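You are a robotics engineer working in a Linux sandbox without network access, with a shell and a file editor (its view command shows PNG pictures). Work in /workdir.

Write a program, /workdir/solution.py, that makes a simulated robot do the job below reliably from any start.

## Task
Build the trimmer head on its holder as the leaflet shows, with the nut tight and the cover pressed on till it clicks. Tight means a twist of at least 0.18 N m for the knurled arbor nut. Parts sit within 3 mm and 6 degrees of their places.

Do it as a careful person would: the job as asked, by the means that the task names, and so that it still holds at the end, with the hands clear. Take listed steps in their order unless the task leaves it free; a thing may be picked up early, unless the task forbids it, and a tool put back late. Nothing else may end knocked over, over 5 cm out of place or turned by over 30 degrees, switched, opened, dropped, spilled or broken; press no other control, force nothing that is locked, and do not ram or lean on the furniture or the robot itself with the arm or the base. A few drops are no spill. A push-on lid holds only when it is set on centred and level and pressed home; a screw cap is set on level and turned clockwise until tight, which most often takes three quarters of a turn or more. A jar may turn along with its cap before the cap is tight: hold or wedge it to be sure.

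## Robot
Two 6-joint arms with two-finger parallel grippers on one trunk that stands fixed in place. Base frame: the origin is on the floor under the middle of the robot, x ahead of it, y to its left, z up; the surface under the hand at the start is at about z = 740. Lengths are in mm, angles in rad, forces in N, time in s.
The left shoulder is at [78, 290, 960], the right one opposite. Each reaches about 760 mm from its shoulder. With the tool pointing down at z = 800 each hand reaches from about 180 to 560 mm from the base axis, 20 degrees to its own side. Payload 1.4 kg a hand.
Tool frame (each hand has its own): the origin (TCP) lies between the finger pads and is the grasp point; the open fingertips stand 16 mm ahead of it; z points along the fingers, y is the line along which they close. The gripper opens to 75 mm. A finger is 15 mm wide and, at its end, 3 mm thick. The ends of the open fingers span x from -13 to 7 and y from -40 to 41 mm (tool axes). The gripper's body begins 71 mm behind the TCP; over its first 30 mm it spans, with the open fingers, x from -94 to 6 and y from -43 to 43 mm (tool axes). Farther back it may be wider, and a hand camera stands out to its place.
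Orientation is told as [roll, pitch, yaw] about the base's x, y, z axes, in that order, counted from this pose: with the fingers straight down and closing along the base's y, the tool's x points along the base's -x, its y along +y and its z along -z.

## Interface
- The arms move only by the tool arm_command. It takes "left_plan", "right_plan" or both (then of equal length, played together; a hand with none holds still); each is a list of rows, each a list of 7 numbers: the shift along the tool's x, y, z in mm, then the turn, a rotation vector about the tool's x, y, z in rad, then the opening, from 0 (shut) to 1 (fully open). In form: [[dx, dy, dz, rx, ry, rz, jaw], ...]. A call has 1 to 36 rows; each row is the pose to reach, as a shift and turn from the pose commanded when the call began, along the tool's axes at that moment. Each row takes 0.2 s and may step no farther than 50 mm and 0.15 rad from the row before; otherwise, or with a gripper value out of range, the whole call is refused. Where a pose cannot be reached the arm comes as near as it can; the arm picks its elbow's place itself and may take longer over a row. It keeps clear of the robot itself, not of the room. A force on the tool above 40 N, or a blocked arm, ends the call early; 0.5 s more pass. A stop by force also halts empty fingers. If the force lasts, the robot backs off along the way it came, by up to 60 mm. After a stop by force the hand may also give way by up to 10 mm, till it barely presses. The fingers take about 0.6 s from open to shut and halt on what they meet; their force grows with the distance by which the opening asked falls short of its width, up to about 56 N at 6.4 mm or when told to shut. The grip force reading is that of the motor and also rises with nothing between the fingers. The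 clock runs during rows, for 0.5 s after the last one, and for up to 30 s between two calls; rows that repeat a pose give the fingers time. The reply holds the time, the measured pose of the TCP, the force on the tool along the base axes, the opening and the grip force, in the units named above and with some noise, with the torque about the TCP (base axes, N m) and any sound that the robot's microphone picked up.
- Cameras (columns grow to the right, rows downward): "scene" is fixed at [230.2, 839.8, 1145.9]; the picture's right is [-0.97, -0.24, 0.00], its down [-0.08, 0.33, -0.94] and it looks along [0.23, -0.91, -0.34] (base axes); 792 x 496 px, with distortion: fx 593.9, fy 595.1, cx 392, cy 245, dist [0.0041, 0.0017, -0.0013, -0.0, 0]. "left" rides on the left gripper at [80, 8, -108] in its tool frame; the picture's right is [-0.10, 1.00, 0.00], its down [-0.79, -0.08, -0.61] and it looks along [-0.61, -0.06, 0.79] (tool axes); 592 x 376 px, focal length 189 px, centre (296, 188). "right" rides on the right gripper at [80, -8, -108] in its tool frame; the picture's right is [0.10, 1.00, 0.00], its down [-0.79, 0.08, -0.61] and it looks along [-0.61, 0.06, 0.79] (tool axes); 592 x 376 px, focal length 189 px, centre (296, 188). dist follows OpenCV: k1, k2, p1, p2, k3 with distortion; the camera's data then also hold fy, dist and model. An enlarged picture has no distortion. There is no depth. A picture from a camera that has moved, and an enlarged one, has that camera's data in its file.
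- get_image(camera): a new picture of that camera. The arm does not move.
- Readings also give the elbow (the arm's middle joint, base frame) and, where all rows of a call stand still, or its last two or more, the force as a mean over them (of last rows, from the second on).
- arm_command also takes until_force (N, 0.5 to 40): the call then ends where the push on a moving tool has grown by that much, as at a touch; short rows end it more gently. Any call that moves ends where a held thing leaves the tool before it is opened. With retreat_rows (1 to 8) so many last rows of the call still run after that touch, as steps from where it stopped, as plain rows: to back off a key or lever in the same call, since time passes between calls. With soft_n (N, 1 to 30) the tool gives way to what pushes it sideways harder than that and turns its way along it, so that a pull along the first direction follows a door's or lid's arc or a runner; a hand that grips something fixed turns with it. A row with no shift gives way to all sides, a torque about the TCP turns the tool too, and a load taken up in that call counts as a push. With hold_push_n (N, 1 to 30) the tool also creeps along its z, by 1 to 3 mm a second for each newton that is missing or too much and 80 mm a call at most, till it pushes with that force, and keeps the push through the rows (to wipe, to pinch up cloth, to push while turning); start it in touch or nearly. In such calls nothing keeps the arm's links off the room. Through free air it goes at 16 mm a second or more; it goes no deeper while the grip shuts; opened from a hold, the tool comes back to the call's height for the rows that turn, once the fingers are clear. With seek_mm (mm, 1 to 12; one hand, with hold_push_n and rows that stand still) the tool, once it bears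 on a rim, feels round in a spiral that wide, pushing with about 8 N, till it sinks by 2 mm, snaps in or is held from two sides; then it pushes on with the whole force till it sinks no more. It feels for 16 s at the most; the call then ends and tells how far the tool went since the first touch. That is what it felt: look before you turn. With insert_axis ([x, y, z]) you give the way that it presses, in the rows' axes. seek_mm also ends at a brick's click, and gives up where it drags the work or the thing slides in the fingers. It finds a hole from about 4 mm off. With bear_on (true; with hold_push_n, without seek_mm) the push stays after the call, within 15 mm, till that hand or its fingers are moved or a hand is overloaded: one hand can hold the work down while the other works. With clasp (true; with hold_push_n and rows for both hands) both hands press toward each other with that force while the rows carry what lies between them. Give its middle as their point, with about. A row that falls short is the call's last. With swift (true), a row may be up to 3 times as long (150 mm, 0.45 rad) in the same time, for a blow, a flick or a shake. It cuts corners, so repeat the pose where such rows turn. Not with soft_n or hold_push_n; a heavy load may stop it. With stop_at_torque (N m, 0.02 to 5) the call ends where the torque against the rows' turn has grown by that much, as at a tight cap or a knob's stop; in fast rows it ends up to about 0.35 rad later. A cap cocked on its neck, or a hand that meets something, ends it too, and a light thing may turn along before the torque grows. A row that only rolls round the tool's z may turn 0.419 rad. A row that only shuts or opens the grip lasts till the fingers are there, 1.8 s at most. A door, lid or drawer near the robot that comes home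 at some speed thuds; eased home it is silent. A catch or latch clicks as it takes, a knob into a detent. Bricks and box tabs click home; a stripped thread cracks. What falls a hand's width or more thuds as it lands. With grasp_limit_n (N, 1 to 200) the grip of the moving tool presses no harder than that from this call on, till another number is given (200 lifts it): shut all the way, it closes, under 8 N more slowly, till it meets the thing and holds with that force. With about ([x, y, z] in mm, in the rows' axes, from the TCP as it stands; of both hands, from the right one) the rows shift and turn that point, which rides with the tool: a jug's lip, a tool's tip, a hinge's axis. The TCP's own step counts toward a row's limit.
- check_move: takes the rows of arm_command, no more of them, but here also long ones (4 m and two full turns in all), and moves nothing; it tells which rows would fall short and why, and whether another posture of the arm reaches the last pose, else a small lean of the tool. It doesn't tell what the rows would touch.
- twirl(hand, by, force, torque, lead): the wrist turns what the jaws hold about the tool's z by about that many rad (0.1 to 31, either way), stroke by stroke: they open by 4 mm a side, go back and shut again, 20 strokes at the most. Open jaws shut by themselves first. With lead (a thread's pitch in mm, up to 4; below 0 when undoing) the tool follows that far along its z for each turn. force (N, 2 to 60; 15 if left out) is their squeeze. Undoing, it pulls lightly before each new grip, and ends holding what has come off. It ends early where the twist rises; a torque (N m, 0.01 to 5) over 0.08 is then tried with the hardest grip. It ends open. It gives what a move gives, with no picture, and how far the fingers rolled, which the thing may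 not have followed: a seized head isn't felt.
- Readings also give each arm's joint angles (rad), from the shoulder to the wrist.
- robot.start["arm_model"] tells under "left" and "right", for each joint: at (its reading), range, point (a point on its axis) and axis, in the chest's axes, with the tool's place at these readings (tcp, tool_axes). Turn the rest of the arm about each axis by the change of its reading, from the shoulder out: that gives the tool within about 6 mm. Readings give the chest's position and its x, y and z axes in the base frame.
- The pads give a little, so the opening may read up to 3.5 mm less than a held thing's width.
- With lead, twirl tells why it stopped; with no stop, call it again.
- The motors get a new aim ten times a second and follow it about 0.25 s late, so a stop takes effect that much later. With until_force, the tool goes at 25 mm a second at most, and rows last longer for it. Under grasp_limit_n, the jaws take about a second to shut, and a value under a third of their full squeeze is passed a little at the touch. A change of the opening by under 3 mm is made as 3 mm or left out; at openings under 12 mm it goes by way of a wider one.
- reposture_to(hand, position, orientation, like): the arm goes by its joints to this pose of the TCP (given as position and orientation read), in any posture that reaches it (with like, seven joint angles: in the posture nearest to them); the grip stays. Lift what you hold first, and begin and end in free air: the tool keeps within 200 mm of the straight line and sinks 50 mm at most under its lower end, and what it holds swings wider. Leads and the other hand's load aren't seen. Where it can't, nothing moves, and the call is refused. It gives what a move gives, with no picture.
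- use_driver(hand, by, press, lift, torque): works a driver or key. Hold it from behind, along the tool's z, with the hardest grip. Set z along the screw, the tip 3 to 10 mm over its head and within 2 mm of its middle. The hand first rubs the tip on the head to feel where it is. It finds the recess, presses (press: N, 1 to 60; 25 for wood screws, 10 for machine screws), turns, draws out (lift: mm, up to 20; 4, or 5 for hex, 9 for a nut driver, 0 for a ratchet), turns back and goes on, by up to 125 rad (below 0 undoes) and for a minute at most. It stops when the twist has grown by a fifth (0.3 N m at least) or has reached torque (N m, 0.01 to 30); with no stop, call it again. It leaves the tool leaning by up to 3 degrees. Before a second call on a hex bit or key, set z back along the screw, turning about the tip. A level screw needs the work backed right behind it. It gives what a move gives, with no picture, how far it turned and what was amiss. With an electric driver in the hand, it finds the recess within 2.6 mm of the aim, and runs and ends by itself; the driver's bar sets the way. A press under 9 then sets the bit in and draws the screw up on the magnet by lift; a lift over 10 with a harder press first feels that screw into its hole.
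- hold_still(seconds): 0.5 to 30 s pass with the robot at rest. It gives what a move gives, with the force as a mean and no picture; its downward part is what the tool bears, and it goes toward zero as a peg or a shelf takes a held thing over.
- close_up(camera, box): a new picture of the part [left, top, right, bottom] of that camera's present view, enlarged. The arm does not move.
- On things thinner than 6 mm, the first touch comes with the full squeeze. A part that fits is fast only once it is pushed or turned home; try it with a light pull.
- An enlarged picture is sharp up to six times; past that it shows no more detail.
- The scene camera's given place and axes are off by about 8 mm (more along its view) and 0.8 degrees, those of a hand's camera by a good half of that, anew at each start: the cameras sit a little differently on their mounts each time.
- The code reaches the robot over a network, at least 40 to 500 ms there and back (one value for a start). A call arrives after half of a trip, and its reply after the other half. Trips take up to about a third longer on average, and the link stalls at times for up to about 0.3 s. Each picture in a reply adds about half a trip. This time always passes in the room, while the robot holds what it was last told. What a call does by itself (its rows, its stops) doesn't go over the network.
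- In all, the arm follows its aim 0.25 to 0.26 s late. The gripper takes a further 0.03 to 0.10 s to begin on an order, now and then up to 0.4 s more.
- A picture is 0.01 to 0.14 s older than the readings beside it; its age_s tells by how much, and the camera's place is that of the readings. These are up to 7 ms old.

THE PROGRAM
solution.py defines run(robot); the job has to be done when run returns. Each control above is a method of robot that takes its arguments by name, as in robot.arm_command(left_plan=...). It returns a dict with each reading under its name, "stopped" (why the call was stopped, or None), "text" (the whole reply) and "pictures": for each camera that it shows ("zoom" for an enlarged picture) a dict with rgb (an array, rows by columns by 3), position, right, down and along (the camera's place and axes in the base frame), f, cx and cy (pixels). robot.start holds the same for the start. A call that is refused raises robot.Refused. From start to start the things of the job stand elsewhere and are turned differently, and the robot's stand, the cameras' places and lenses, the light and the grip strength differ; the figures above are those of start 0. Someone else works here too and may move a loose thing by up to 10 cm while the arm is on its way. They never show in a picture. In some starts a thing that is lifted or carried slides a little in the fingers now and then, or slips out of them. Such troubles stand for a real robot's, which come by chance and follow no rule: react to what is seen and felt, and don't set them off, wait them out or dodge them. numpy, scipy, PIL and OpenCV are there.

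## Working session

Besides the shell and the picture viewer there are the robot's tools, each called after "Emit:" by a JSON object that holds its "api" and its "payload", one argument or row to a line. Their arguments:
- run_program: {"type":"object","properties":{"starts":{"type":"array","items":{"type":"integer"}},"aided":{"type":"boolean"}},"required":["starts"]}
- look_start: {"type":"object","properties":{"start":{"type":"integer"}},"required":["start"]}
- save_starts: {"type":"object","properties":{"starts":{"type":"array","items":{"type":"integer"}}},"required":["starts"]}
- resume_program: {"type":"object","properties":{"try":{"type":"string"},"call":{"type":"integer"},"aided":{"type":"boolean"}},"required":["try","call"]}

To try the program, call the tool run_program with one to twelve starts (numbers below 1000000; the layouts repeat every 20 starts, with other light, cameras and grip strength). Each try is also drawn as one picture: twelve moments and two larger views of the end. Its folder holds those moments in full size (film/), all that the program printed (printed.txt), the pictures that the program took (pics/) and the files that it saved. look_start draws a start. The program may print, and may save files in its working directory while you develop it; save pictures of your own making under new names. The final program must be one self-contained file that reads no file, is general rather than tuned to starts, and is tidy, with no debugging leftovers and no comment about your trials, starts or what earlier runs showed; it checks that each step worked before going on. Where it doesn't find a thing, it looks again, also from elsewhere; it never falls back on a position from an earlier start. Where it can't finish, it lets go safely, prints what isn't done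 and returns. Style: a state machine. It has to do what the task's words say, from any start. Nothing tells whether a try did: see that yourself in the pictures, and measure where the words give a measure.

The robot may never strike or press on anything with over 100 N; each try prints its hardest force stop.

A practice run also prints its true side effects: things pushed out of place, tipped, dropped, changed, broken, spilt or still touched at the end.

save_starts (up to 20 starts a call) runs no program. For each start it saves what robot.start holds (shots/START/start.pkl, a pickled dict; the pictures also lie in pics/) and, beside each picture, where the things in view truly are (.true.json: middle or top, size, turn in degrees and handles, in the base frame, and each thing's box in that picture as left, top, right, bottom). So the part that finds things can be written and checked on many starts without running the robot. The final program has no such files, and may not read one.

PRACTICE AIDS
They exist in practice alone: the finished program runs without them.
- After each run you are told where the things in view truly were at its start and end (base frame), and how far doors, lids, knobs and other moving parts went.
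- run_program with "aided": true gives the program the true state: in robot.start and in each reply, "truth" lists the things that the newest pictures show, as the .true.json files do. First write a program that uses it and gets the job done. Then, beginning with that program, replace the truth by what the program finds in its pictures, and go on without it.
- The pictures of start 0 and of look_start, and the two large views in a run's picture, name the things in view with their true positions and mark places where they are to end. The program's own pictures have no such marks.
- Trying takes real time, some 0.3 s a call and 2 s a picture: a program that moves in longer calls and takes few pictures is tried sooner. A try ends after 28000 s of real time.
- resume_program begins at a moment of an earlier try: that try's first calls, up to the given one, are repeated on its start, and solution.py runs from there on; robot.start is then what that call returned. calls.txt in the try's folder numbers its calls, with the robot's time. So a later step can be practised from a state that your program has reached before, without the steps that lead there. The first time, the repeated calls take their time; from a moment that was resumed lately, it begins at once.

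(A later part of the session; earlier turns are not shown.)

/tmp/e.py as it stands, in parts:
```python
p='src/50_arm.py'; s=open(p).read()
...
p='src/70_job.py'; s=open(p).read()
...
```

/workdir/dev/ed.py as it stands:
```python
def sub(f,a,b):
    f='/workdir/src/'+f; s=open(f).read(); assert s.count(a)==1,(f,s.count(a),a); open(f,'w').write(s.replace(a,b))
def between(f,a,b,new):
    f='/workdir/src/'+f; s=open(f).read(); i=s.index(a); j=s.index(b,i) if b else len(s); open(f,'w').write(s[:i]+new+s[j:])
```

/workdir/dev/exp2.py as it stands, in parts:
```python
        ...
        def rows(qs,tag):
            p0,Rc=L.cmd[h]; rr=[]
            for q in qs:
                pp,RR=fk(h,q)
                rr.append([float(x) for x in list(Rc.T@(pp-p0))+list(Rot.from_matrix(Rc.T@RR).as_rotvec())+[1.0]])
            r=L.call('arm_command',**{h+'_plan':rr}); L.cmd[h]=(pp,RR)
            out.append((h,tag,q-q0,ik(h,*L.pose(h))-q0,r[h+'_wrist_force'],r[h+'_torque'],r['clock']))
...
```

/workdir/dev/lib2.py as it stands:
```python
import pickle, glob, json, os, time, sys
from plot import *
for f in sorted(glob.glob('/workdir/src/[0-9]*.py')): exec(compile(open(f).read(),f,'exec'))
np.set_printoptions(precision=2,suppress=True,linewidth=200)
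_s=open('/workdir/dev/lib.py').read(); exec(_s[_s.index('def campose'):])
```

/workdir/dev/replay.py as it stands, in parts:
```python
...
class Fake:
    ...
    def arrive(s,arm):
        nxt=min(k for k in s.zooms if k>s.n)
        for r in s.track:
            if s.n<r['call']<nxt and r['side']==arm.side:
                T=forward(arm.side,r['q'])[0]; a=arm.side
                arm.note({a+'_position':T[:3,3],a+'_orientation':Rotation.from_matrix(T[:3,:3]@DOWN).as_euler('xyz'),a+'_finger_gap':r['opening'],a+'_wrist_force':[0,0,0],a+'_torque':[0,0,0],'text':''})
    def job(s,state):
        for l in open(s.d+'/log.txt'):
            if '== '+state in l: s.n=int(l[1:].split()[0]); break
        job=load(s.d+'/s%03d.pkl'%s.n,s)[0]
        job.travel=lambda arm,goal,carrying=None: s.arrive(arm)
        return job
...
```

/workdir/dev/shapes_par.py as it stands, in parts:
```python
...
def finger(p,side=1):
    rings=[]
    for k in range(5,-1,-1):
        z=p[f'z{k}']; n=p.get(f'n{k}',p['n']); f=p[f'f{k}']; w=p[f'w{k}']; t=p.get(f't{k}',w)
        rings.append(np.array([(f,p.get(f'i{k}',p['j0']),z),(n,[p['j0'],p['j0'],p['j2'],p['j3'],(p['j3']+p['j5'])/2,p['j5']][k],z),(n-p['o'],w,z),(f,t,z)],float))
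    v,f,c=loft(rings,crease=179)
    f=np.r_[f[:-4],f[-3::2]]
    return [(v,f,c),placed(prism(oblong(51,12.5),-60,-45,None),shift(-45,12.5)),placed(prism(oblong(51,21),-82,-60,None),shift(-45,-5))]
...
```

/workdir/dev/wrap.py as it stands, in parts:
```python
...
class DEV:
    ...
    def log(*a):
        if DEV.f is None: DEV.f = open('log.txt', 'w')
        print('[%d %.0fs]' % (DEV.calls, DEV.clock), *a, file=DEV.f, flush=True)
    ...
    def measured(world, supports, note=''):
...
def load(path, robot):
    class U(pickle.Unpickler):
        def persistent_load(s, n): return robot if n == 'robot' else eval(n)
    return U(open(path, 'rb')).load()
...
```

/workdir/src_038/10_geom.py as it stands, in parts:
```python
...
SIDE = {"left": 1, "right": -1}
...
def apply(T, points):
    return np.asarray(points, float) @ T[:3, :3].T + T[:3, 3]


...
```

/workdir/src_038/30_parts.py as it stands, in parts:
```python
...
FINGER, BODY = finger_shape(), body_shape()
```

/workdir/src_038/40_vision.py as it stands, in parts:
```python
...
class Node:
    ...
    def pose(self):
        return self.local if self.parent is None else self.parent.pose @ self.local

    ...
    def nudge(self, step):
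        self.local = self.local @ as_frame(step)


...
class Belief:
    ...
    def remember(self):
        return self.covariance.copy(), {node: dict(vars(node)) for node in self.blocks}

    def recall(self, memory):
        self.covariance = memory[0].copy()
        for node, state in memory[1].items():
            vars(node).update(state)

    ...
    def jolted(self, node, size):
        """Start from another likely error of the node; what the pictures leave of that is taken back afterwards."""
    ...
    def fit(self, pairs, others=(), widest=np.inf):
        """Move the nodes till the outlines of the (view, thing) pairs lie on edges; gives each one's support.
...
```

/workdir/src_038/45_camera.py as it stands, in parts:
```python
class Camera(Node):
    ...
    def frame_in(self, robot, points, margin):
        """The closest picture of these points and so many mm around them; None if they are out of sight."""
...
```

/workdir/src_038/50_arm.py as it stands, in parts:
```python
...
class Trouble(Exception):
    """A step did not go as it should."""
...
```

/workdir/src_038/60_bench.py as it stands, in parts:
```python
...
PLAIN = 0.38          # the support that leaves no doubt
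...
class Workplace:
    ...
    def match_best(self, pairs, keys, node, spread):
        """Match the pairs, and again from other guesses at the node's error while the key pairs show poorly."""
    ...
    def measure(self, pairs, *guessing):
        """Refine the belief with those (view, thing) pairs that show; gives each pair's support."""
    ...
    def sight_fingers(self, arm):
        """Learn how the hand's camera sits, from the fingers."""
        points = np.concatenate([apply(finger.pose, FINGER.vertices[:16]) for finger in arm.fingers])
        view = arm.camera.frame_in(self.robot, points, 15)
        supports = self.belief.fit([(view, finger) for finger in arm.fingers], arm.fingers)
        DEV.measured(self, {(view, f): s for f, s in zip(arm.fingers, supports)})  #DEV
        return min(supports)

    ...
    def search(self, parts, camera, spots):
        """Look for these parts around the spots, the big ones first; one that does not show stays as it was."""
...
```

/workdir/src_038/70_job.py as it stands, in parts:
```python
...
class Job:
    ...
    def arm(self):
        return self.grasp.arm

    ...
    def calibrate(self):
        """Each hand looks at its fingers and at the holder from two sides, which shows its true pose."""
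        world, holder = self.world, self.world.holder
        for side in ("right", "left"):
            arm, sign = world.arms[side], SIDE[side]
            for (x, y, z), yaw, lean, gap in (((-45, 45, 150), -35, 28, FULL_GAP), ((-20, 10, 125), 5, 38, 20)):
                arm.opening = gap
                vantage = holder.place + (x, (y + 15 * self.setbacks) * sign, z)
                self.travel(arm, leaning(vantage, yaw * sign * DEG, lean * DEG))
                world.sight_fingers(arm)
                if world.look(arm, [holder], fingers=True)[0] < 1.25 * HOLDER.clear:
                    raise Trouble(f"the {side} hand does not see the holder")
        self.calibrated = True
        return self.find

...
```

View /tmp/m.png

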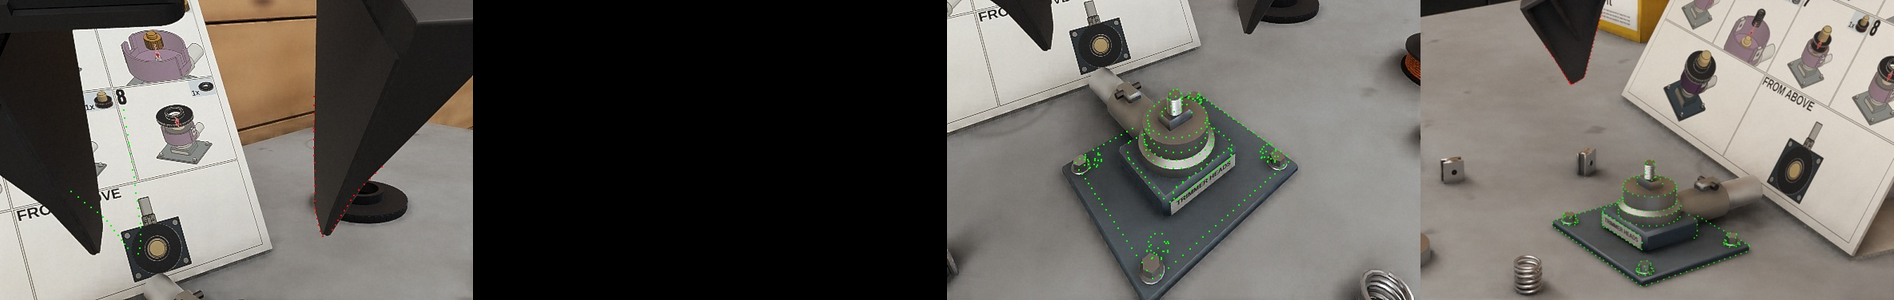

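```bash
cd /workdir && cat src/40_vision.py src/45_camera.py; cat dev/t51.py
```

```text
# ---------------------------------------------------------------- fitting shapes to pictures

EDGE_FLOOR, EDGE_FULL = 3.0, 12.0


def edge_quality(strength):
    excess = np.maximum(strength - EDGE_FLOOR, 0)
    return excess / (excess + EDGE_FULL)


class Node:
    """A pose in a tree of frames. Its six unknowns are shifts along and turns about its own axes."""

    units = np.repeat([1, DEG], 3)

    def __init__(self, local, parent=None, shape=None):
        self.local, self.parent, self.shape = local, parent, shape

    @property
    def pose(self):
        return self.local if self.parent is None else self.parent.pose @ self.local

    def chain(self):
        return [self] + (self.parent.chain() if self.parent else [])

    def twists(self):
        """For each unknown a column: how the base's origin moves and how things turn with it."""
        pose = self.pose
        axes = pose[:3, :3]
        return np.block([[axes, np.cross(pose[:3, 3], axes.T).T], [np.zeros((3, 3)), axes]])

    def nudge(self, step):
        self.local = self.local @ as_frame(step)


class View:
    """One picture, tied to the node of the camera that took it."""

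    def __init__(self, picture, node):
        self.node, self.rgb = node, np.asarray(picture["rgb"])
        self.f, self.centre = picture["f"], np.array([picture["cx"], picture["cy"]]) - 0.5
        self.size = np.array(self.rgb.shape[1::-1])
        self.tones = np.sqrt(self.rgb.astype(np.float32) + 6) * 16
        self.levels = {}

    def project(self, points):
        local = apply(inv(self.node.pose), points)
        depth = np.maximum(local[..., 2:], 1e-3)
        return self.centre + self.f * local[..., :2] / depth, depth[..., 0]

    def scale(self, thing):
        """Pixels to the mm at the thing."""
        return self.f / max(self.project(apply(thing.pose, thing.shape.middle))[1], 30)

    def within(self, pixels, border=0.0):
        return np.all((pixels >= border) & (pixels <= self.size - 1 - border), axis=-1)

    def smoothed(self, blur):
        if blur not in self.levels:
            self.levels[blur] = cv2.GaussianBlur(self.tones, (0, 0), blur)
        return self.levels[blur]

    def outline(self, thing, others=(), step=4.0, limit=500):
        """The visible edge points of a thing in its own frame, and their normals in the picture."""
        pose, eye = thing.pose, self.node.pose[:3, 3]
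        spacing = max(step / self.scale(thing), thing.shape.radius * 25 / limit)
        points, along = thing.shape.contour(apply(inv(pose), eye), spacing)
        world = apply(pose, points)
        pixels, depth = self.project(world)
        tangents = (self.project(apply(pose, points + along * 0.1))[0] - pixels) * depth[:, None] / self.f * 10
        length = np.linalg.norm(tangents, axis=1)
        keep = self.within(pixels, 3) & (depth > 10) & (length > 0.25)
        for other in dict.fromkeys([thing, *others]):
            back = inv(other.pose)
            keep[keep] = ~other.shape.hides(apply(back, eye), apply(back, world[keep]))
        return points[keep], tangents[keep, ::-1] * [1, -1] / length[keep, None]

    def profiles(self, pixels, normals, reach, blur):
        """The strength of the edge at each offset along the normals, and those offsets."""
        step = max(0.5, blur / 2)
        offsets = np.arange(-np.ceil(reach / step) - 2, np.ceil(reach / step) + 3) * step
        line = pixels[:, None] + offsets[:, None] * normals[:, None]
        tangents = normals[:, None, ::-1] * [1, -1]
        left, middle, right = (
            cv2.remap(self.smoothed(blur), (line + tangents * k * (0.7 + blur)).astype(np.float32), None,
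                      cv2.INTER_CUBIC, borderMode=cv2.BORDER_REPLICATE) for k in (-1, 0, 1))
        mean = (left + middle + right) / 3
        across = np.linalg.norm(mean[:, 2:] - mean[:, :-2], axis=2) / (2 * step)
        along = np.linalg.norm(right - left, axis=2)[:, 1:-1] / (2 * (0.7 + blur))
        return across * across ** 2 / (across ** 2 + 4 * along ** 2 + 1e-6) * (0.6 + blur), offsets[1:-1]

    def colours(self, pixels):
        u, v = pixels[self.within(pixels)].astype(int).T
        return (self.smoothed(1.4)[v, u] / 16) ** 2

    def bench_colour(self):
        """The colour that the grey bench has in this picture; None if it hardly shows."""
        colours = self.colours(self.project(bench_spots())[0])
        return np.median(colours, axis=0) if len(colours) >= 5 else None

    def tinted(self, kind, pose):
        """The share of a part's picture that has its colour."""
        corners = self.project(apply(pose, kind.shape.vertices))[0]
        mask = np.zeros(self.rgb.shape[:2], np.uint8)
        cv2.fillConvexPoly(mask, cv2.convexHull(np.clip(corners, -1e4, 1e4).astype(np.int32)), 1)
        return float(kind.tint(*(self.rgb[mask > 0] * self.node.balance).T).sum() / max(mask.sum(), 1))

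    def edge_maps(self, shrink):
        """For eight directions, how much each place of the shrunken picture looks like such an edge."""
        if ("maps", shrink) not in self.levels:
            size = np.round(self.size / shrink).astype(int)
            small = cv2.GaussianBlur(cv2.resize(self.tones, size, interpolation=cv2.INTER_AREA), (0, 0), 0.6)
            gx, gy = (cv2.Sobel(small, -1, *order) / 8 for order in ((1, 0), (0, 1)))
            slopes = [np.linalg.norm(gx * np.cos(a) + gy * np.sin(a), axis=2) for a in np.arange(8) * np.pi / 8]
            maps = [edge_quality(1.4 * (slopes[k] - 1.5 * slopes[k - 4])).astype(np.float32) for k in range(8)]
            maps = [cv2.GaussianBlur(m, (0, 0), 0.7) - 0.7 * cv2.GaussianBlur(m, (0, 0), 4) for m in maps]
            maps = np.pad(np.array(maps)[:, 1:-1, 1:-1], ((0, 0), (1, 1), (1, 1)))
            self.levels["maps", shrink] = maps, size / self.size
        return self.levels["maps", shrink]


class Match:
    """The edges found near a thing's outline in one view."""

    def __init__(self, view, thing, others, reach):
        self.view, self.thing = view, thing
        blur = 0.8 if reach < 9 else 1.4 if reach < 25 else 2.4
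        self.points, self.normals = view.outline(thing, others)
        self.pixels = view.project(apply(thing.pose, self.points))[0]
        if not len(self.points):
            self.offsets = self.quality = np.zeros((0, 1))
            return
        strength, offsets = view.profiles(self.pixels, self.normals, reach, blur)
        before, peak, after = strength[:, :-2], strength[:, 1:-1], strength[:, 2:]
        quality = edge_quality(peak) * ((peak >= before) & (peak > after))
        fine = np.clip((before - after) / (2 * (before - 2 * peak + after) - 1e-9), -0.5, 0.5)
        best = np.argsort(-quality, axis=1)[:, :6]
        self.quality = np.take_along_axis(quality, best, 1)
        self.offsets = np.take_along_axis(offsets[1:-1] + fine * (offsets[1] - offsets[0]), best, 1)

    def residuals(self, width):
        """Each point's distance to its likely edge, and its weight."""
        self.world = apply(self.thing.pose, self.points)
        pixels, self.depth = self.view.project(self.world)
        gaps = self.offsets - np.sum((pixels - self.pixels) * self.normals, axis=1)[:, None]
        likely = self.quality * np.exp(-0.5 * (gaps / width) ** 2)
        total = likely.sum(1)
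        self.support = likely.max(1)
        return (likely * gaps).sum(1) / (total + 1e-9), total / (total + 0.25)

    def slopes(self):
        """How the residuals change with each point's place in the base frame."""
        camera = self.view.node.pose
        local = apply(inv(camera), self.world)
        inward = -np.sum(self.normals * local[:, :2], axis=1) / self.depth
        return (np.c_[self.normals, inward] * self.view.f / self.depth[:, None]) @ camera[:3, :3].T


class Belief:
    """A Kalman filter over the unknowns of many nodes, fed with the edges in pictures."""

    def __init__(self):
        self.blocks, self.covariance = {}, np.zeros((0, 0))
        self.random = np.random.default_rng(0)

    def assume(self, node, spread):
        """Forget what was learnt of the node's error and give it this spread (mm and degrees)."""
        if node not in self.blocks:
            self.blocks[node] = slice(len(self.covariance), len(self.covariance) + 6)
            self.covariance = np.pad(self.covariance, (0, 6))
        self.covariance[self.blocks[node]] = self.covariance[:, self.blocks[node]] = 0
        self.loosen(node, np.maximum(spread, 1e-3))

    def loosen(self, node, spread):
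        self.covariance[self.blocks[node], self.blocks[node]] += np.diag((spread * node.units) ** 2)

    def remember(self):
        return self.covariance.copy(), {node: dict(vars(node)) for node in self.blocks}

    def recall(self, memory):
        self.covariance = memory[0].copy()
        for node, state in memory[1].items():
            vars(node).update(state)

    def twists(self, thing, seen_from):
        """How the thing moves against another node with each unknown."""
        twists = np.zeros((6, len(self.covariance)))
        for sign, end in ((1, thing), (-1, seen_from)):
            for node in end.chain():
                if node in self.blocks:
                    twists[:, self.blocks[node]] += sign * node.twists()
        return twists

    def observe(self, view, thing, pose):
        """Learn that the thing shows in the view about where it would at this pose."""
        here, there = (apply(T, thing.shape.middle) for T in (thing.pose, pose))
        ray = there - view.node.pose[:3, 3]
        across = np.linalg.svd(ray[None])[2][1:]
        self.learn(np.c_[across, np.cross(here, across)] @ self.twists(thing, view.node), across @ (there - here), 1.2)

    def learn(self, rows, values, spread):
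        """Learn that these weighted sums of the unknowns have these values, within the spread."""
        expected = rows @ self.covariance @ rows.T + np.eye(len(rows)) * spread ** 2
        gain = self.covariance @ rows.T @ np.linalg.inv(expected)
        self.correct(gain @ values)
        self.covariance = self.covariance - gain @ rows @ self.covariance

    def tie(self, node, rows, spread):
        """Learn that these weighted sums of one node's unknowns are nil, within the spread."""
        self.learn(rows @ np.eye(len(self.covariance))[self.blocks[node]], np.zeros(len(rows)), spread)

    def correct(self, step):
        for node, block in self.blocks.items():
            node.nudge(step[block])

    @contextmanager
    def jolted(self, node, size):
        """Start from another likely error of the node; what the pictures leave of that is taken back afterwards."""
        block, step = self.blocks[node], np.zeros(len(self.covariance))
        step[block] = size * self.random.multivariate_normal(np.zeros(6), self.covariance[block, block])
        pull = np.linalg.solve(self.covariance, step)
        self.correct(step)
        yield
        self.correct(-self.covariance @ pull)

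    def doubt(self, view, thing):
        """The spread, in pixels, of where the thing shows in the view."""
        world = apply(thing.pose, thing.shape.middle + np.r_[np.eye(3), -np.eye(3)] * thing.shape.radius / 2)
        twists, camera = self.twists(thing, view.node), view.node.pose
        across = [np.c_[np.tile(axis, (6, 1)), np.cross(world, axis)] @ twists for axis in camera[:3, :2].T]
        variance = sum(np.sum(rows @ self.covariance * rows, axis=1).mean() for rows in across)
        return np.sqrt(variance) * view.f / max(view.project(world)[1].mean(), 50)

    def fit(self, pairs, others=(), widest=np.inf):
        """Move the nodes till the outlines of the (view, thing) pairs lie on edges; gives each one's support.

        The others may hide the things. Edges are sought no farther than widest (mm) from an outline."""
        scales = [view.scale(thing) for view, thing in pairs]
        doubts = [min(2 * self.doubt(*pair), widest * scale, 60) for pair, scale in zip(pairs, scales)]
        stiffness, moved = np.linalg.inv(self.covariance), np.zeros(len(self.covariance))
        for shrink in (1, 2.3, 5, 12, 30):
            finest = [max(0.5 * scale, 2.5) for scale in scales]
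            spans = np.maximum(np.array(doubts) / shrink, finest)
            matches = [Match(view, thing, others, 1.3 * span) for (view, thing), span in zip(pairs, spans)]
            for part in (0.6, 0.5, 0.4, 0.3, 0.25, 0.25):
                normal, pull = stiffness.copy(), -stiffness @ moved
                for match, span in zip(matches, spans):
                    width = max(span * part, 0.7)
                    gaps, weights = match.residuals(width)
                    weights = weights / (width ** 2 * (2 + weights.sum() / 100))
                    slopes = match.slopes()
                    rows = np.c_[slopes, np.cross(match.world, slopes)]
                    twists = self.twists(match.thing, match.view.node)
                    normal += twists.T @ (rows.T @ (rows * weights[:, None])) @ twists
                    pull += twists.T @ (rows.T @ (gaps * weights))
                step = np.linalg.solve(normal, pull)
                moved += step
                self.correct(step)
            if np.all(spans <= finest):
                break
        covariance = np.linalg.inv(normal)
        self.covariance = (covariance + covariance.T) / 2
        return [float(match.support.sum() / max(len(match.support), 15)) for match in matches]


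def own_share(pixels, normals):
    """Weights under which edges that fall on one line of the picture count only once."""
    gaps = pixels[:, None] - pixels
    distances = np.linalg.norm(gaps, axis=2)
    spacing = np.median(np.diagonal(distances, 1))
    across = np.sum(gaps * normals[:, None], axis=2)
    overlap = np.maximum(1 - distances / (2.5 * spacing + 1), 0) * np.exp(-across ** 2 / 2) * (normals @ normals.T) ** 4
    return np.minimum((2.5 + 1 / spacing) / overlap.sum(1), 1.2)


def evidence(view, thing, others):
    """How many of the picture's edges the thing explains where it is."""
    match = Match(view, thing, others, 3.0)
    if len(match.points) < 12:
        return 0.0
    match.residuals(max(0.15 * view.scale(thing), 0.7))
    return float(own_share(match.pixels / 3, match.normals) @ (match.support - 0.05))


def scan(view, thing, reach, yaws=(0.0,), others=(), grain=1.0, level=True):
    """Try the thing at offsets, level or else across the view; gives each turn's best score and pose, best first."""
    start, camera = thing.pose, view.node.pose
    maps, factor = view.edge_maps(max(1.0, np.round(grain * view.scale(thing) * 1.5) / 2))
    steps = np.arange(-reach, reach + grain / 2, grain)
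    offsets = np.stack(np.meshgrid(steps, steps, [0.0]), -1).reshape(-1, 3)
    if not level:
        ray = apply(start, thing.shape.middle) - camera[:3, 3]
        offsets = offsets @ np.linalg.svd(ray[None])[2][::-1]
    shifts = (offsets @ camera[:3, :3]).astype(np.float32).T[:, :, None]
    found, count = [], 8.0
    for yaw in yaws:
        pose = frame(start[:3, 3], rot((0, 0, yaw)) @ start[:3, :3])
        points, normals = view.outline(Node(pose, shape=thing.shape), others, step=2.0, limit=200)
        count += len(points) / len(yaws)
        if len(points) < 12:
            found.append((0.0, pose))
            continue
        directions = np.round(np.arctan2(normals[:, 1], normals[:, 0]) * 8 / np.pi).astype(int) % 8
        x, y, depth = apply(inv(camera) @ pose, points).astype(np.float32).T[:, None] + shifts
        u, v = (np.clip((along * view.f / np.maximum(depth, 1) + middle + 0.5) * k, 0, size - 1).astype(int)
                for along, middle, k, size in zip((x, y), view.centre, factor, maps.shape[:0:-1]))
        scores = maps[directions, v, u] @ own_share(view.project(apply(pose, points))[0] * factor, normals)
        found.append((float(scores.max()), frame(offsets[scores.argmax()]) @ pose))
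    return [(score / count, pose) for score, pose in sorted(found, key=lambda entry: -entry[0])]


def distinct(found, apart):
    """The poses of the best-scoring entries, without those that are not apart from a better one."""
    poses = []
    for _, pose in sorted(found, key=lambda entry: -entry[0]):
        if all(apart(pose, other) for other in poses):
            poses.append(pose)
    return poses


class Camera(Node):
    def __init__(self, name, picture, local, parent=None):
        super().__init__(local, parent)
        self.name, self.whole = name, View(picture, self)
        grey = self.whole.bench_colour()
        self.balance = np.ones(3) if grey is None else grey.mean() / grey

    def box(self, robot, middle, zoom):
        """An enlarged picture around a pixel of the whole view."""
        half = self.whole.size / np.clip(zoom, 1.05, 6) / 2
        middle = np.clip(middle, half, self.whole.size - half)
        reply = robot.close_up(camera=self.name, box=np.r_[middle - half, middle + half].tolist())
        return View(reply["pictures"]["zoom"], self)

    def frame_in(self, robot, points, margin):
        """The closest picture of these points and so many mm around them; None if they are out of sight."""
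        pixels, depth = self.whole.project(points)
        if depth.min() < 20 or not self.whole.within(pixels.mean(0)):
            return None
        border = margin * self.whole.f / depth.mean()
        low, high = np.maximum(pixels.min(0) - border, 0), np.minimum(pixels.max(0) + border, self.whole.size)
        return self.box(robot, (low + high) / 2, (self.whole.size / (high - low)).min())


import os; os.environ['OMP_NUM_THREADS']='1'; os.environ['OPENBLAS_NUM_THREADS']='1'
exec(open('/workdir/dev/replay.py').read())
cv2.setNumThreads(1)
from multiprocessing import Pool
O={}
@contextmanager
def jolted(self,node,size):
    block, step = self.blocks[node], np.zeros(len(self.covariance))
    if O['full']: step=size*np.linalg.cholesky(self.covariance)@self.random.normal(size=len(step))
    else: step[block] = size * self.random.multivariate_normal(np.zeros(6), self.covariance[block, block])
    pull = np.linalg.solve(self.covariance, step)
    self.correct(step)
    yield
    self.correct(-self.covariance @ pull)
Belief.jolted=jolted
def match(self, pairs):
    for view, thing in pairs:
        doubt = self.doubt(view.node, thing)
        if doubt > 3:
            reach = min(O['k'] * doubt, O['cap'])
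            grain = max(reach / O['n'], 0.6)
            score, pose = scan(view, thing, reach, others=self.blockers(), grain=grain, level=False)[0]
            if score > 0.05:
                self.belief.observe(view, thing, pose)
    return self.belief.fit(pairs, self.blockers(), widest=6)
Workplace.match=match
def one(a):
    d,seed,opt=a; O.update(opt)
    LOG.clear(); f=Fake(d); later=f.job('calibrate'); n=f.n; job=f.job('survey'); w=job.world; arm=w.arms['right']; b=w.belief
    for s in SIDE: w.arms[s].hand.follow(later.world.arms[s].hand.joints)
    l=next(l for l in open(d+'/log.txt') if 'candidates holder' in l); f.n=int(l[1:].split()[0]); xy=eval(l[l.index('[('):])[0][1]
    w.confirm(w.holder,w.scene,upright((*xy,BENCH_Z))); f.n=n
    if not w.holder.parent: return -1
    rng=np.random.default_rng(seed+int(d[-3:])*10)
    b.correct(np.linalg.cholesky(b.covariance)@rng.normal(size=len(b.covariance))*0.8)
    f.arrive(arm); w.sight_fingers(arm)
    return w.look(arm,[w.holder],fingers=True)[0]
if __name__=='__main__':
  D=sorted(glob.glob('/workdir/runs/03[46]_*'))
  with Pool(2) as p:
    for opt in eval(sys.argv[1]):
        t0=time.time(); jobs=[(d,s,opt) for d in D for s in range(6)]; r=np.array(p.map(one,jobs))
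        print(opt,'bad',(r<0.31).sum(),'weak',(r<0.42).sum(),'of',len(r),'%.0fs'%(time.time()-t0),[j[0][-3:] for j,x in zip(jobs,r) if x<0.31],flush=True)
```

```bash
cd /workdir && cat dev/replay.py; grep -h -E "v[0-9]+  [lr]:f" runs/03[4-8]_*/log.txt | sed -E 's/.*[lr]:f ([0-9]+),f ([0-9]+)/\1 \2/' | python -c "
import sys,numpy as np
a=np.loadtxt(sys.stdin); print(len(a)); m=a.mean(1); print(a[np.argsort(m)[:15]].tolist())"
```

```text
exec(open('/workdir/dev/lib2.py').read())
_w=open('/workdir/dev/wrap.py').read(); exec(_w[:_w.index('def run(robot)')])
DEV.log=staticmethod(lambda *a:None); LOG=[]
def _m(world,supports,note=''): LOG.append(supports)
DEV.measured=staticmethod(_m)
def pic(f):
    p=json.load(open(f[:-3]+'json')); p['rgb']=cv2.imread(f)[...,::-1].copy(); return p
class Fake:
    Refused=KeyError
    def __init__(s,d):
        s.d=d; calls=[l.split() for l in open(d+'/calls.txt')]
        s.zooms=dict(zip([int(c[0]) for c in calls if c[-1]=='close_up'],sorted(glob.glob(d+'/pics/*zoom.png'),key=lambda f:int(f.split('/')[-1].split('_')[0]))))
        s.track=pickle.load(open(d+'/track.pkl','rb')); s.n=0
    def close_up(s,camera,box):
        s.n=min(k for k in s.zooms if k>s.n); return {'pictures':{'zoom':pic(s.zooms[s.n])}}
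    def arrive(s,arm):
        nxt=min(k for k in s.zooms if k>s.n)
        for r in s.track:
            if s.n<r['call']<nxt and r['side']==arm.side:
                T=forward(arm.side,r['q'])[0]; a=arm.side
                arm.note({a+'_position':T[:3,3],a+'_orientation':Rotation.from_matrix(T[:3,:3]@DOWN).as_euler('xyz'),a+'_finger_gap':r['opening'],a+'_wrist_force':[0,0,0],a+'_torque':[0,0,0],'text':''})
    def job(s,state):
        for l in open(s.d+'/log.txt'):
            if '== '+state in l: s.n=int(l[1:].split()[0]); break
        job=load(s.d+'/s%03d.pkl'%s.n,s)[0]
        job.travel=lambda arm,goal,carrying=None: s.arrive(arm)
        return job
def fmt(supports): return ','.join('%s%s %d'%(v.node.name[0],t.kind.name.split()[-1][:1] if hasattr(t,'kind') else 'f',x*100) for (v,t),x in supports.items())
202
[[4.0, 5.0], [13.0, 51.0], [7.0, 66.0], [57.0, 55.0], [68.0, 46.0], [64.0, 60.0], [71.0, 54.0], [63.0, 63.0], [66.0, 60.0], [69.0, 58.0], [63.0, 65.0], [69.0, 59.0], [63.0, 65.0], [73.0, 56.0], [60.0, 69.0]]
```

```bash
cd /workdir && cat dev/lib2.py; grep -E "v[0-9]+  [lr]:f ([0-9]|1[0-9])," runs/03[4-8]_*/log.txt; cat > dev/t60.py <<'E'
import os; os.environ['OMP_NUM_THREADS']='1'; os.environ['OPENBLAS_NUM_THREADS']='1'
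exec(open('/workdir/dev/replay.py').read())
cv2.setNumThreads(1)
from multiprocessing import Pool
def one(a):
    d,side,seed,mode=a
    LOG.clear(); f=Fake(d); job=f.job('calibrate'); w=job.world; arm=w.arms[side]; b=w.belief
    l=next(l for l in open(d+'/log.txt') if re.search(r'v\d+  %s:f'%side[0],l)); n=int(l[1:].split()[0])
    f.n=max([k for k in f.zooms if k<n]); f.arrive(arm)
    rng=np.random.default_rng(seed+int(d[-3:])*10)
    if seed:
        k=b.blocks[arm.camera]; arm.camera.nudge(np.linalg.cholesky(b.covariance[k,k])@rng.normal(size=6)*0.7)
    points = np.concatenate([apply(finger.pose, FINGER.vertices[:16]) for finger in arm.fingers])
    view = arm.camera.frame_in(f, points, 15)
    pairs=[(view, finger) for finger in arm.fingers]
    if mode=='old': s=b.fit(pairs, arm.fingers)
    elif mode=='best': s=list(w.match_best(pairs,pairs,arm.camera,np.zeros(6)).values())
    elif mode=='measure': s=list(w.measure(pairs,pairs,arm.camera,np.zeros(6)).values())
    return min(s)
if __name__=='__main__':
  D=sorted(glob.glob('/workdir/runs/03[678]_*'))
  with Pool(2) as p:
    for mode in sys.argv[1:]:
        t0=time.time(); jobs=[(d,side,s,mode) for d in D for side in SIDE for s in range(4)]; r=np.array(p.map(one,jobs))
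        print(mode,'bad',(r<0.4).sum(),'of',len(r),'%.0fs'%(time.time()-t0),[(j[0][-3:],j[1][0],j[2],int(x*100)) for j,x in zip(jobs,r) if x<0.4],flush=True)
E
python dev/t60.py old measure
```

```text
import pickle, glob, json, os, time, sys
from plot import *
for f in sorted(glob.glob('/workdir/src/[0-9]*.py')): exec(compile(open(f).read(),f,'exec'))
np.set_printoptions(precision=2,suppress=True,linewidth=200)
_s=open('/workdir/dev/lib.py').read(); exec(_s[_s.index('def campose'):])
runs/036_start218/log.txt:[226 709s]   v063  l:f 7,f 66
runs/036_start218/log.txt:[230 713s]   v065  l:f 4,f 5
runs/038_start301/log.txt:[26 119s]   v014  l:f 13,f 51
old bad 5 of 288 17s [('238', 'l', 1, 4), ('301', 'l', 0, 13), ('301', 'l', 1, 14), ('301', 'l', 2, 16), ('301', 'l', 3, 16)]
measure bad 4 of 288 28s [('218', 'r', 0, 12), ('238', 'r', 1, 7), ('309', 'l', 2, 38), ('319', 'r', 3, 14)]
```

```bash
cd /workdir && PYTHONPATH=dev python - <<'E'
from ed import *
between('60_bench.py','    def sight_fingers(self, arm):','    # ------------------------------------------------------------ searching','''    def sight_fingers(self, arm):
        """Learn how the hand's camera sits, from the fingers; tells whether both of them could be made out."""
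        points = np.concatenate([apply(finger.pose, FINGER.vertices[:16]) for finger in arm.fingers])
        pairs = list(product([arm.camera.frame_in(self.robot, points, 15)], arm.fingers))
        before = self.belief.remember()
        for guess in range(20):
            with self.belief.jolted(arm.camera, min(guess, 1)):
                supports = self.belief.fit(pairs, arm.fingers)
            if min(supports) > PLAIN:
                DEV.measured(self, dict(zip(pairs, supports)), "" if not guess else str(guess))  #DEV
                return True
            self.belief.recall(before)
        return False

''')
E
cat dev/ed.py; sed -n '/def sight_fingers/,/def pictures_of/p' src/60_bench.py
python - <<'E'
s=open('/workdir/dev/t60.py').read()
s=s.replace("    points = np.concatenate(","    if mode=='new':\n        ok=w.sight_fingers(arm); return min(LOG[-1].values()) if ok else 0\n    points = np.concatenate(",1)
open('/workdir/dev/t60.py','w').write(s)
E
python dev/t60.py new
```

```text
def sub(f,a,b):
    f='/workdir/src/'+f; s=open(f).read(); assert s.count(a)==1,(f,s.count(a),a); open(f,'w').write(s.replace(a,b))
def between(f,a,b,new):
    f='/workdir/src/'+f; s=open(f).read(); i=s.index(a); j=s.index(b,i) if b else len(s); open(f,'w').write(s[:i]+new+s[j:])
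    def sight_fingers(self, arm):
        """Learn how the hand's camera sits, from the fingers; tells whether both of them could be made out."""
        points = np.concatenate([apply(finger.pose, FINGER.vertices[:16]) for finger in arm.fingers])
        pairs = list(product([arm.camera.frame_in(self.robot, points, 15)], arm.fingers))
        before = self.belief.remember()
        for guess in range(20):
            with self.belief.jolted(arm.camera, min(guess, 1)):
                supports = self.belief.fit(pairs, arm.fingers)
            if min(supports) > PLAIN:
                DEV.measured(self, dict(zip(pairs, supports)), "" if not guess else str(guess))  #DEV
                return True
            self.belief.recall(before)
        return False

    # ------------------------------------------------------------ searching

    def pictures_of(self, camera, spots, zoom):
new bad 0 of 288 20s []
```

```bash
cd /workdir && PYTHONPATH=dev python - <<'E'
from ed import *
sub('70_job.py','''                world.sight_fingers(arm)
''','''                if not world.sight_fingers(arm):
                    raise Trouble(f"the {side} hand does not see its fingers")
''')
E
cat dev/wrap.py; sed -n '/== tighten/,/== release/p' runs/038_start308/log.txt | cut -c1-160
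```

```text
import pickle, sys, types, os, traceback, time
np.set_printoptions(precision=2, suppress=True, linewidth=200)
class Spy:
    def __init__(s, robot): s.r = robot; s.start = robot.start; s.Refused = robot.Refused; s.n = 0
    def __getattr__(s, name):
        def call(**k):
            r = getattr(s.r, name)(**k); s.n += 1; DEV.calls = s.n
            if 'clock' in r: DEV.clock = r['clock']
            extra = [l for l in r['text'].splitlines() if not l.startswith(('left', 'right', 'chest', 'clock', 'stops so far'))] if name != 'close_up' else []
            if extra: DEV.log('  reply:', extra)
            return r
        return call
View.__getstate__ = lambda s: {k: v for k, v in vars(s).items() if k not in ('rgb', 'tones', 'levels')}
class Stop(BaseException): pass
class DEV:
    trials = 0; calls = 0; clock = 0; k = 0; f = None
    @staticmethod
    def log(*a):
        if DEV.f is None: DEV.f = open('log.txt', 'w')
        print('[%d %.0fs]' % (DEV.calls, DEV.clock), *a, file=DEV.f, flush=True)
    rec = []; state = ''; before = None
    @staticmethod
    def track(arm, what, path, ways, push, rest):
        DEV.rec.append(dict(side=arm.side, what=what, path=np.array(path), ways=ways, push=push, rest=rest, aim=arm.aim, q=arm.hand.joints, before=DEV.before, sag=arm.sag, state=DEV.state, opening=arm.opening, force=arm.force, call=DEV.calls))
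    @staticmethod
    def error(T, goal, point=(0, 0, 0)):
        return np.r_[apply(T, point) - apply(goal, point), rotvec(T[:3, :3] @ goal[:3, :3].T) / DEG].round(1)
    @staticmethod
    def measured(world, supports, note=''):
        views = list(dict.fromkeys(v for v, t in supports)); out = []; ims = []
        for v in views:
            im = v.rgb.copy()
            mine = [(t, s) for (w, t), s in supports.items() if w is v]
            for k, (t, s) in enumerate(mine):
                for u, w in np.round(v.project(apply(t.pose, v.outline(t, world.blockers())[0]))[0]).astype(int): im[w:w + 2, u:u + 2] = [(0, 255, 0), (255, 0, 0), (0, 255, 255), (255, 255, 0)][k % 4]
            if v.node.name != 'scene': im = im[::-1, ::-1]
            ims.append(cv2.resize(im, (592, 376), interpolation=cv2.INTER_AREA))
            out.append(v.node.name[0] + ':' + ','.join('%s %d' % (t.kind.name.split()[-1][:4] if hasattr(t, 'kind') else 'f', s * 100) for t, s in mine))
        DEV.k += 1
        if ims: cv2.imwrite('v%03d.jpg' % DEV.k, np.hstack(ims)[..., ::-1])
        DEV.log('  v%03d' % DEV.k, note, ' | '.join(out))
    @staticmethod
    def enter(job, state):
        name = state.__name__ + ':' + (job.part.kind.name.split()[-1] if job.todo else '')
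        DEV.log('==', name); DEV.state = name
        class P(pickle.Pickler):
            def persistent_id(s, o):
                if isinstance(o, Spy): return 'robot'
                if isinstance(o, (Shape, Kind)): return shared()[id(o)]
                if isinstance(o, (type, types.FunctionType)) and globals().get(o.__name__) is o: return o.__name__
        P(open('s%03d.pkl' % DEV.calls, 'wb')).dump((job, state.__name__, DEV.calls, DEV.k))
        if name == STOP: raise Stop
def shared():
    d = {}
    for n, o in list(globals().items()):
        if isinstance(o, (Shape, Kind)): d[id(o)] = n
        if isinstance(o, Kind): d[id(o.shape)] = n + '.shape'
    return d
def load(path, robot):
    class U(pickle.Unpickler):
        def persistent_load(s, n): return robot if n == 'robot' else eval(n)
    return U(open(path, 'rb')).load()
def run(robot):
    spy = Spy(robot); t0 = time.process_time()
    try:
        if RESUME:
            job, name, spy.n, DEV.k = load(RESUME, spy); DEV.calls = spy.n
            job.run(getattr(job, RESUME_STATE or name))
        else:
            job = Job(spy); job.run()
    except Stop: pass
    except Exception: DEV.log(traceback.format_exc()); print('CRASH', traceback.format_exc()[-300:])
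    pickle.dump(DEV.rec, open('track.pkl', 'wb'))
    DEV.log('cpu %.0f' % (time.process_time() - t0), [(p.kind.name.split()[-1], p.place.round(1).tolist(), round(heading(p.pose) / DEG)) for p in job.world.known()])
[275 766s] == tighten:nut
[276 775s]   wind [-3.   2.7 -4.1  0.   0.6  0.7] [4.56 2.31 0.85] 0.02 41.4
[277 777s]   wind [-2.4  3.4 -4.5  0.4  0.6  0.5] [3.3  2.02 0.16] 0.04 41.4
[278 779s]   wind [-3.8  1.8 -6.3 -0.1  1.4  0.5] [2.65 1.31 0.59] 0.02 41.4
[279 781s]   wind [-2.7  0.4 -7.1 -0.3  1.1  0.5] [ 4.11  2.27 -0.43] 0.04 41.4
[280 782s]   wind [-1.4  0.1 -6.9 -0.5  0.7  0. ] [ 3.05  1.44 -0.53] 0.06 41.4
[281 784s]   wind [-1.6  0.2 -7.9 -0.4  0.7  0.3] [ 2.39  1.01 -0.36] -0.01 41.4
[282 786s]   wind [-2.4 -0.1 -6.8 -0.3  0.6  0.3] [-2.91 -2.4  -0.34] 0.05 41.4
[283 788s]   wind [ 0.5  0.3  0.3 -0.1  0.1  0.3] [-2.77 -2.8   0.28] 0.05 41.4
[284 790s]   wind [-0.4  0.7 -0.3  0.1  0.1  0.6] [-3.92 -3.73  0.21] 0.03 41.4
[285 792s]   wind [ 2.2  0.1  1.6 -0.3 -0.3 -0. ] [-3.93 -4.61  0.29] 0.03 41.4
[286 794s]   wind [ 5.9 -2.1  4.5 -0.2 -1.3 -0.2] [-2.96 -4.27  0.27] 0.02 41.4
[288 801s]   wind [-0.6  1.  -0.1  0.2  0.1  0.3] [-4.58 -1.73 -0.1 ] 0.0 41.4
[291 806s]   wind [-8.5  0.1 -3.1 -0.3  1.5  1.5] [2.03 0.14 2.72] 0.14 26.5
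[292 808s]   wind [-12.1  -1.2  -4.9  -1.    2.4   1.2] [1.35 0.12 3.37] 0.09 26.0
[293 810s]   wind [-14.5  -2.2  -6.1  -1.2   2.8   2.4] [ 0.94 -0.63  3.91] 0.35 25.9
[294 812s]   wind [-14.5  -2.7  -7.3  -1.4   3.    1.8] [-1.78 -1.18  4.58] 0.19 26.3
[295 814s]   wind [-14.8  -4.   -7.8  -1.8   3.1   1.3] [-2.57 -1.47  4.61] 0.1 26.0
[296 816s]   wind [-13.9  -4.3  -8.3  -1.9   3.2   1.9] [-1.27 -1.72 -0.07] 0.33 25.9
[296 816s] == release:nut
```

```bash
cd /workdir && python - <<'E'
import glob,re,collections
c=collections.Counter(); rows=[]
for f in sorted(glob.glob('runs/*/log.txt')):
    st=''
    for l in open(f):
        m=re.search(r'== (\S+)',l)
        if m: st=m[1]
        if 'SETBACK' in l and 'held thing' in l:
            rows.append((f.split('/')[1],st,re.search(r'row (\d+)',l)[1])); c[st]+=1
print(c); print(' '.join('%s:%s:%s'%(a.replace('_start','/'),b,r) for a,b,r in rows))
E
grep -h -o "heard[^']*" runs/03[4-8]*/log.txt | sed -E 's/[0-9.]+/N/g' | sort | uniq -c | sort -rn | head
```

```text
Counter({'carry:cup': 3, 'carry:spring': 3, 'carry:spool': 3, 'take:cup': 3, 'take:spool': 1, 'take:eyelet': 1, 'tighten:nut': 1, 'carry:cover': 1, 'recover:eyelet': 1, 'recover:spool': 1, 'move_aside:eyelet': 1, 'take:spring': 1, 'take:nut': 1})
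030/45:carry:cup:4 030/45:carry:spring:5 030/45:carry:spring:5 030/50:carry:spool:3 030/53:carry:spring:5 030/53:carry:spool:4 031/56:take:cup:5 031/60:take:spool:5 031/75:take:eyelet:4 034/130:tighten:nut:6 034/131:take:cup:5 034/139:carry:spool:3 034/139:carry:cover:5 034/154:recover:eyelet:7 036/200:take:cup:5 036/200:recover:spool:4 036/215:move_aside:eyelet:6 038/301:carry:cup:4 038/301:carry:cup:1 038/309:take:spring:5 038/311:take:nut:5
     47 heard: snap
      1 heard: thud
```

```bash
cd /workdir && grep -B6 -A6 "thud" runs/03[4-8]*/log.txt | cut -c1-230; python - <<'E'
import os
exec(open('/workdir/dev/replay.py').read().replace("from plot import *",""))
E
cat > dev/t61.py <<'E'
exec(open('/workdir/dev/replay.py').read())
for d in sorted(glob.glob('/workdir/runs/03[0-9]_*')):
    if not os.path.exists(d+'/log.txt'): continue
    st=''
    for l in open(d+'/log.txt'):
        m=re.search(r'== (\S+)',l)
        if m: st=m[1]
        if 'SETBACK' in l and 'held thing' in l:
            n=int(l[1:].split()[0])
            try:
                job=load(d+'/s%03d.pkl'%n,None)[0]
                print(d[-12:],st,(job.arm.pose[:3,3]-job.origin[:3,3]).round())
            except Exception as e: print(d[-12:],st,'?',type(e))
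E
python dev/t61.py
```

```text
runs/036_start200/log.txt-[736 2010s] == insert:spool
runs/036_start200/log.txt-[737 2016s] sunk h 77.4 1.5 [ 0.42  0.4  -0.27]
runs/036_start200/log.txt-[737 2016s] 
runs/036_start200/log.txt-[737 2016s] SETBACK a pose is out of reach
runs/036_start200/log.txt-[737 2016s] == recover:spool
runs/036_start200/log.txt-[739 2016s]   v125 0/1 r:spoo 61 | s:spoo 54
runs/036_start200/log.txt:[742 2025s]   reply: ['heard: thud', 'stopped in row 4 (right hand): the held thing left the tool; the commanded pose is now the measured one']
runs/036_start200/log.txt-[742 2025s] 
runs/036_start200/log.txt-[742 2025s] SETBACK stopped in row 4 (right hand): the held thing left the tool; the commanded pose is now the measured one
runs/036_start200/log.txt-[742 2025s] == recover:spool
runs/036_start200/log.txt-[745 2032s] == find:spool
runs/036_start200/log.txt-[748 2032s] candidates wound spool scene [(0.08, [518.0, -300.0])]
runs/036_start200/log.txt-[749 2032s]     guess wound spool yaw 1 support 0.05 evidence 1.5 tint 0.15 [ 518.13 -297.49  740.  ]
/030_start45 carry:cup [-3. -4. 86.]
/030_start45 carry:spring [ -1.   0. 103.]
/030_start45 carry:spring [ -1.   1. 113.]
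/030_start50 carry:spool [-5. -1. 76.]
/030_start53 carry:spring [  1.   0. 107.]
/030_start53 carry:spool [-2.  1. 96.]
/031_start56 take:cup [-2. -0. 22.]
/031_start60 take:spool [ 1.  0. 27.]
/031_start75 take:eyelet [0. 0. 2.]
034_start130 tighten:nut [128. 141.  63.]
034_start131 take:cup [-1. -1. 23.]
034_start139 carry:spool [-4. -0. 79.]
034_start139 carry:cover [ -2.  -1. 102.]
034_start154 recover:eyelet [ 2.  2. 24.]
036_start200 take:cup [-1.  0. 24.]
036_start200 recover:spool [-4. -0. 70.]
036_start215 move_aside:eyelet [-5.  1. -1.]
038_start301 carry:cup [-5. -6. 83.]
038_start301 carry:cup [15.  1. 95.]
038_start309 take:spring [-0. -0. 25.]
038_start311 take:nut [-1.  0. 26.]Traceback (most recent call last):
  File "<stdin>", line 2, in <module>
  File "<string>", line 1, in <module>
  File "<string>", line 2, in <module>
ModuleNotFoundError: No module named 'plot'
```

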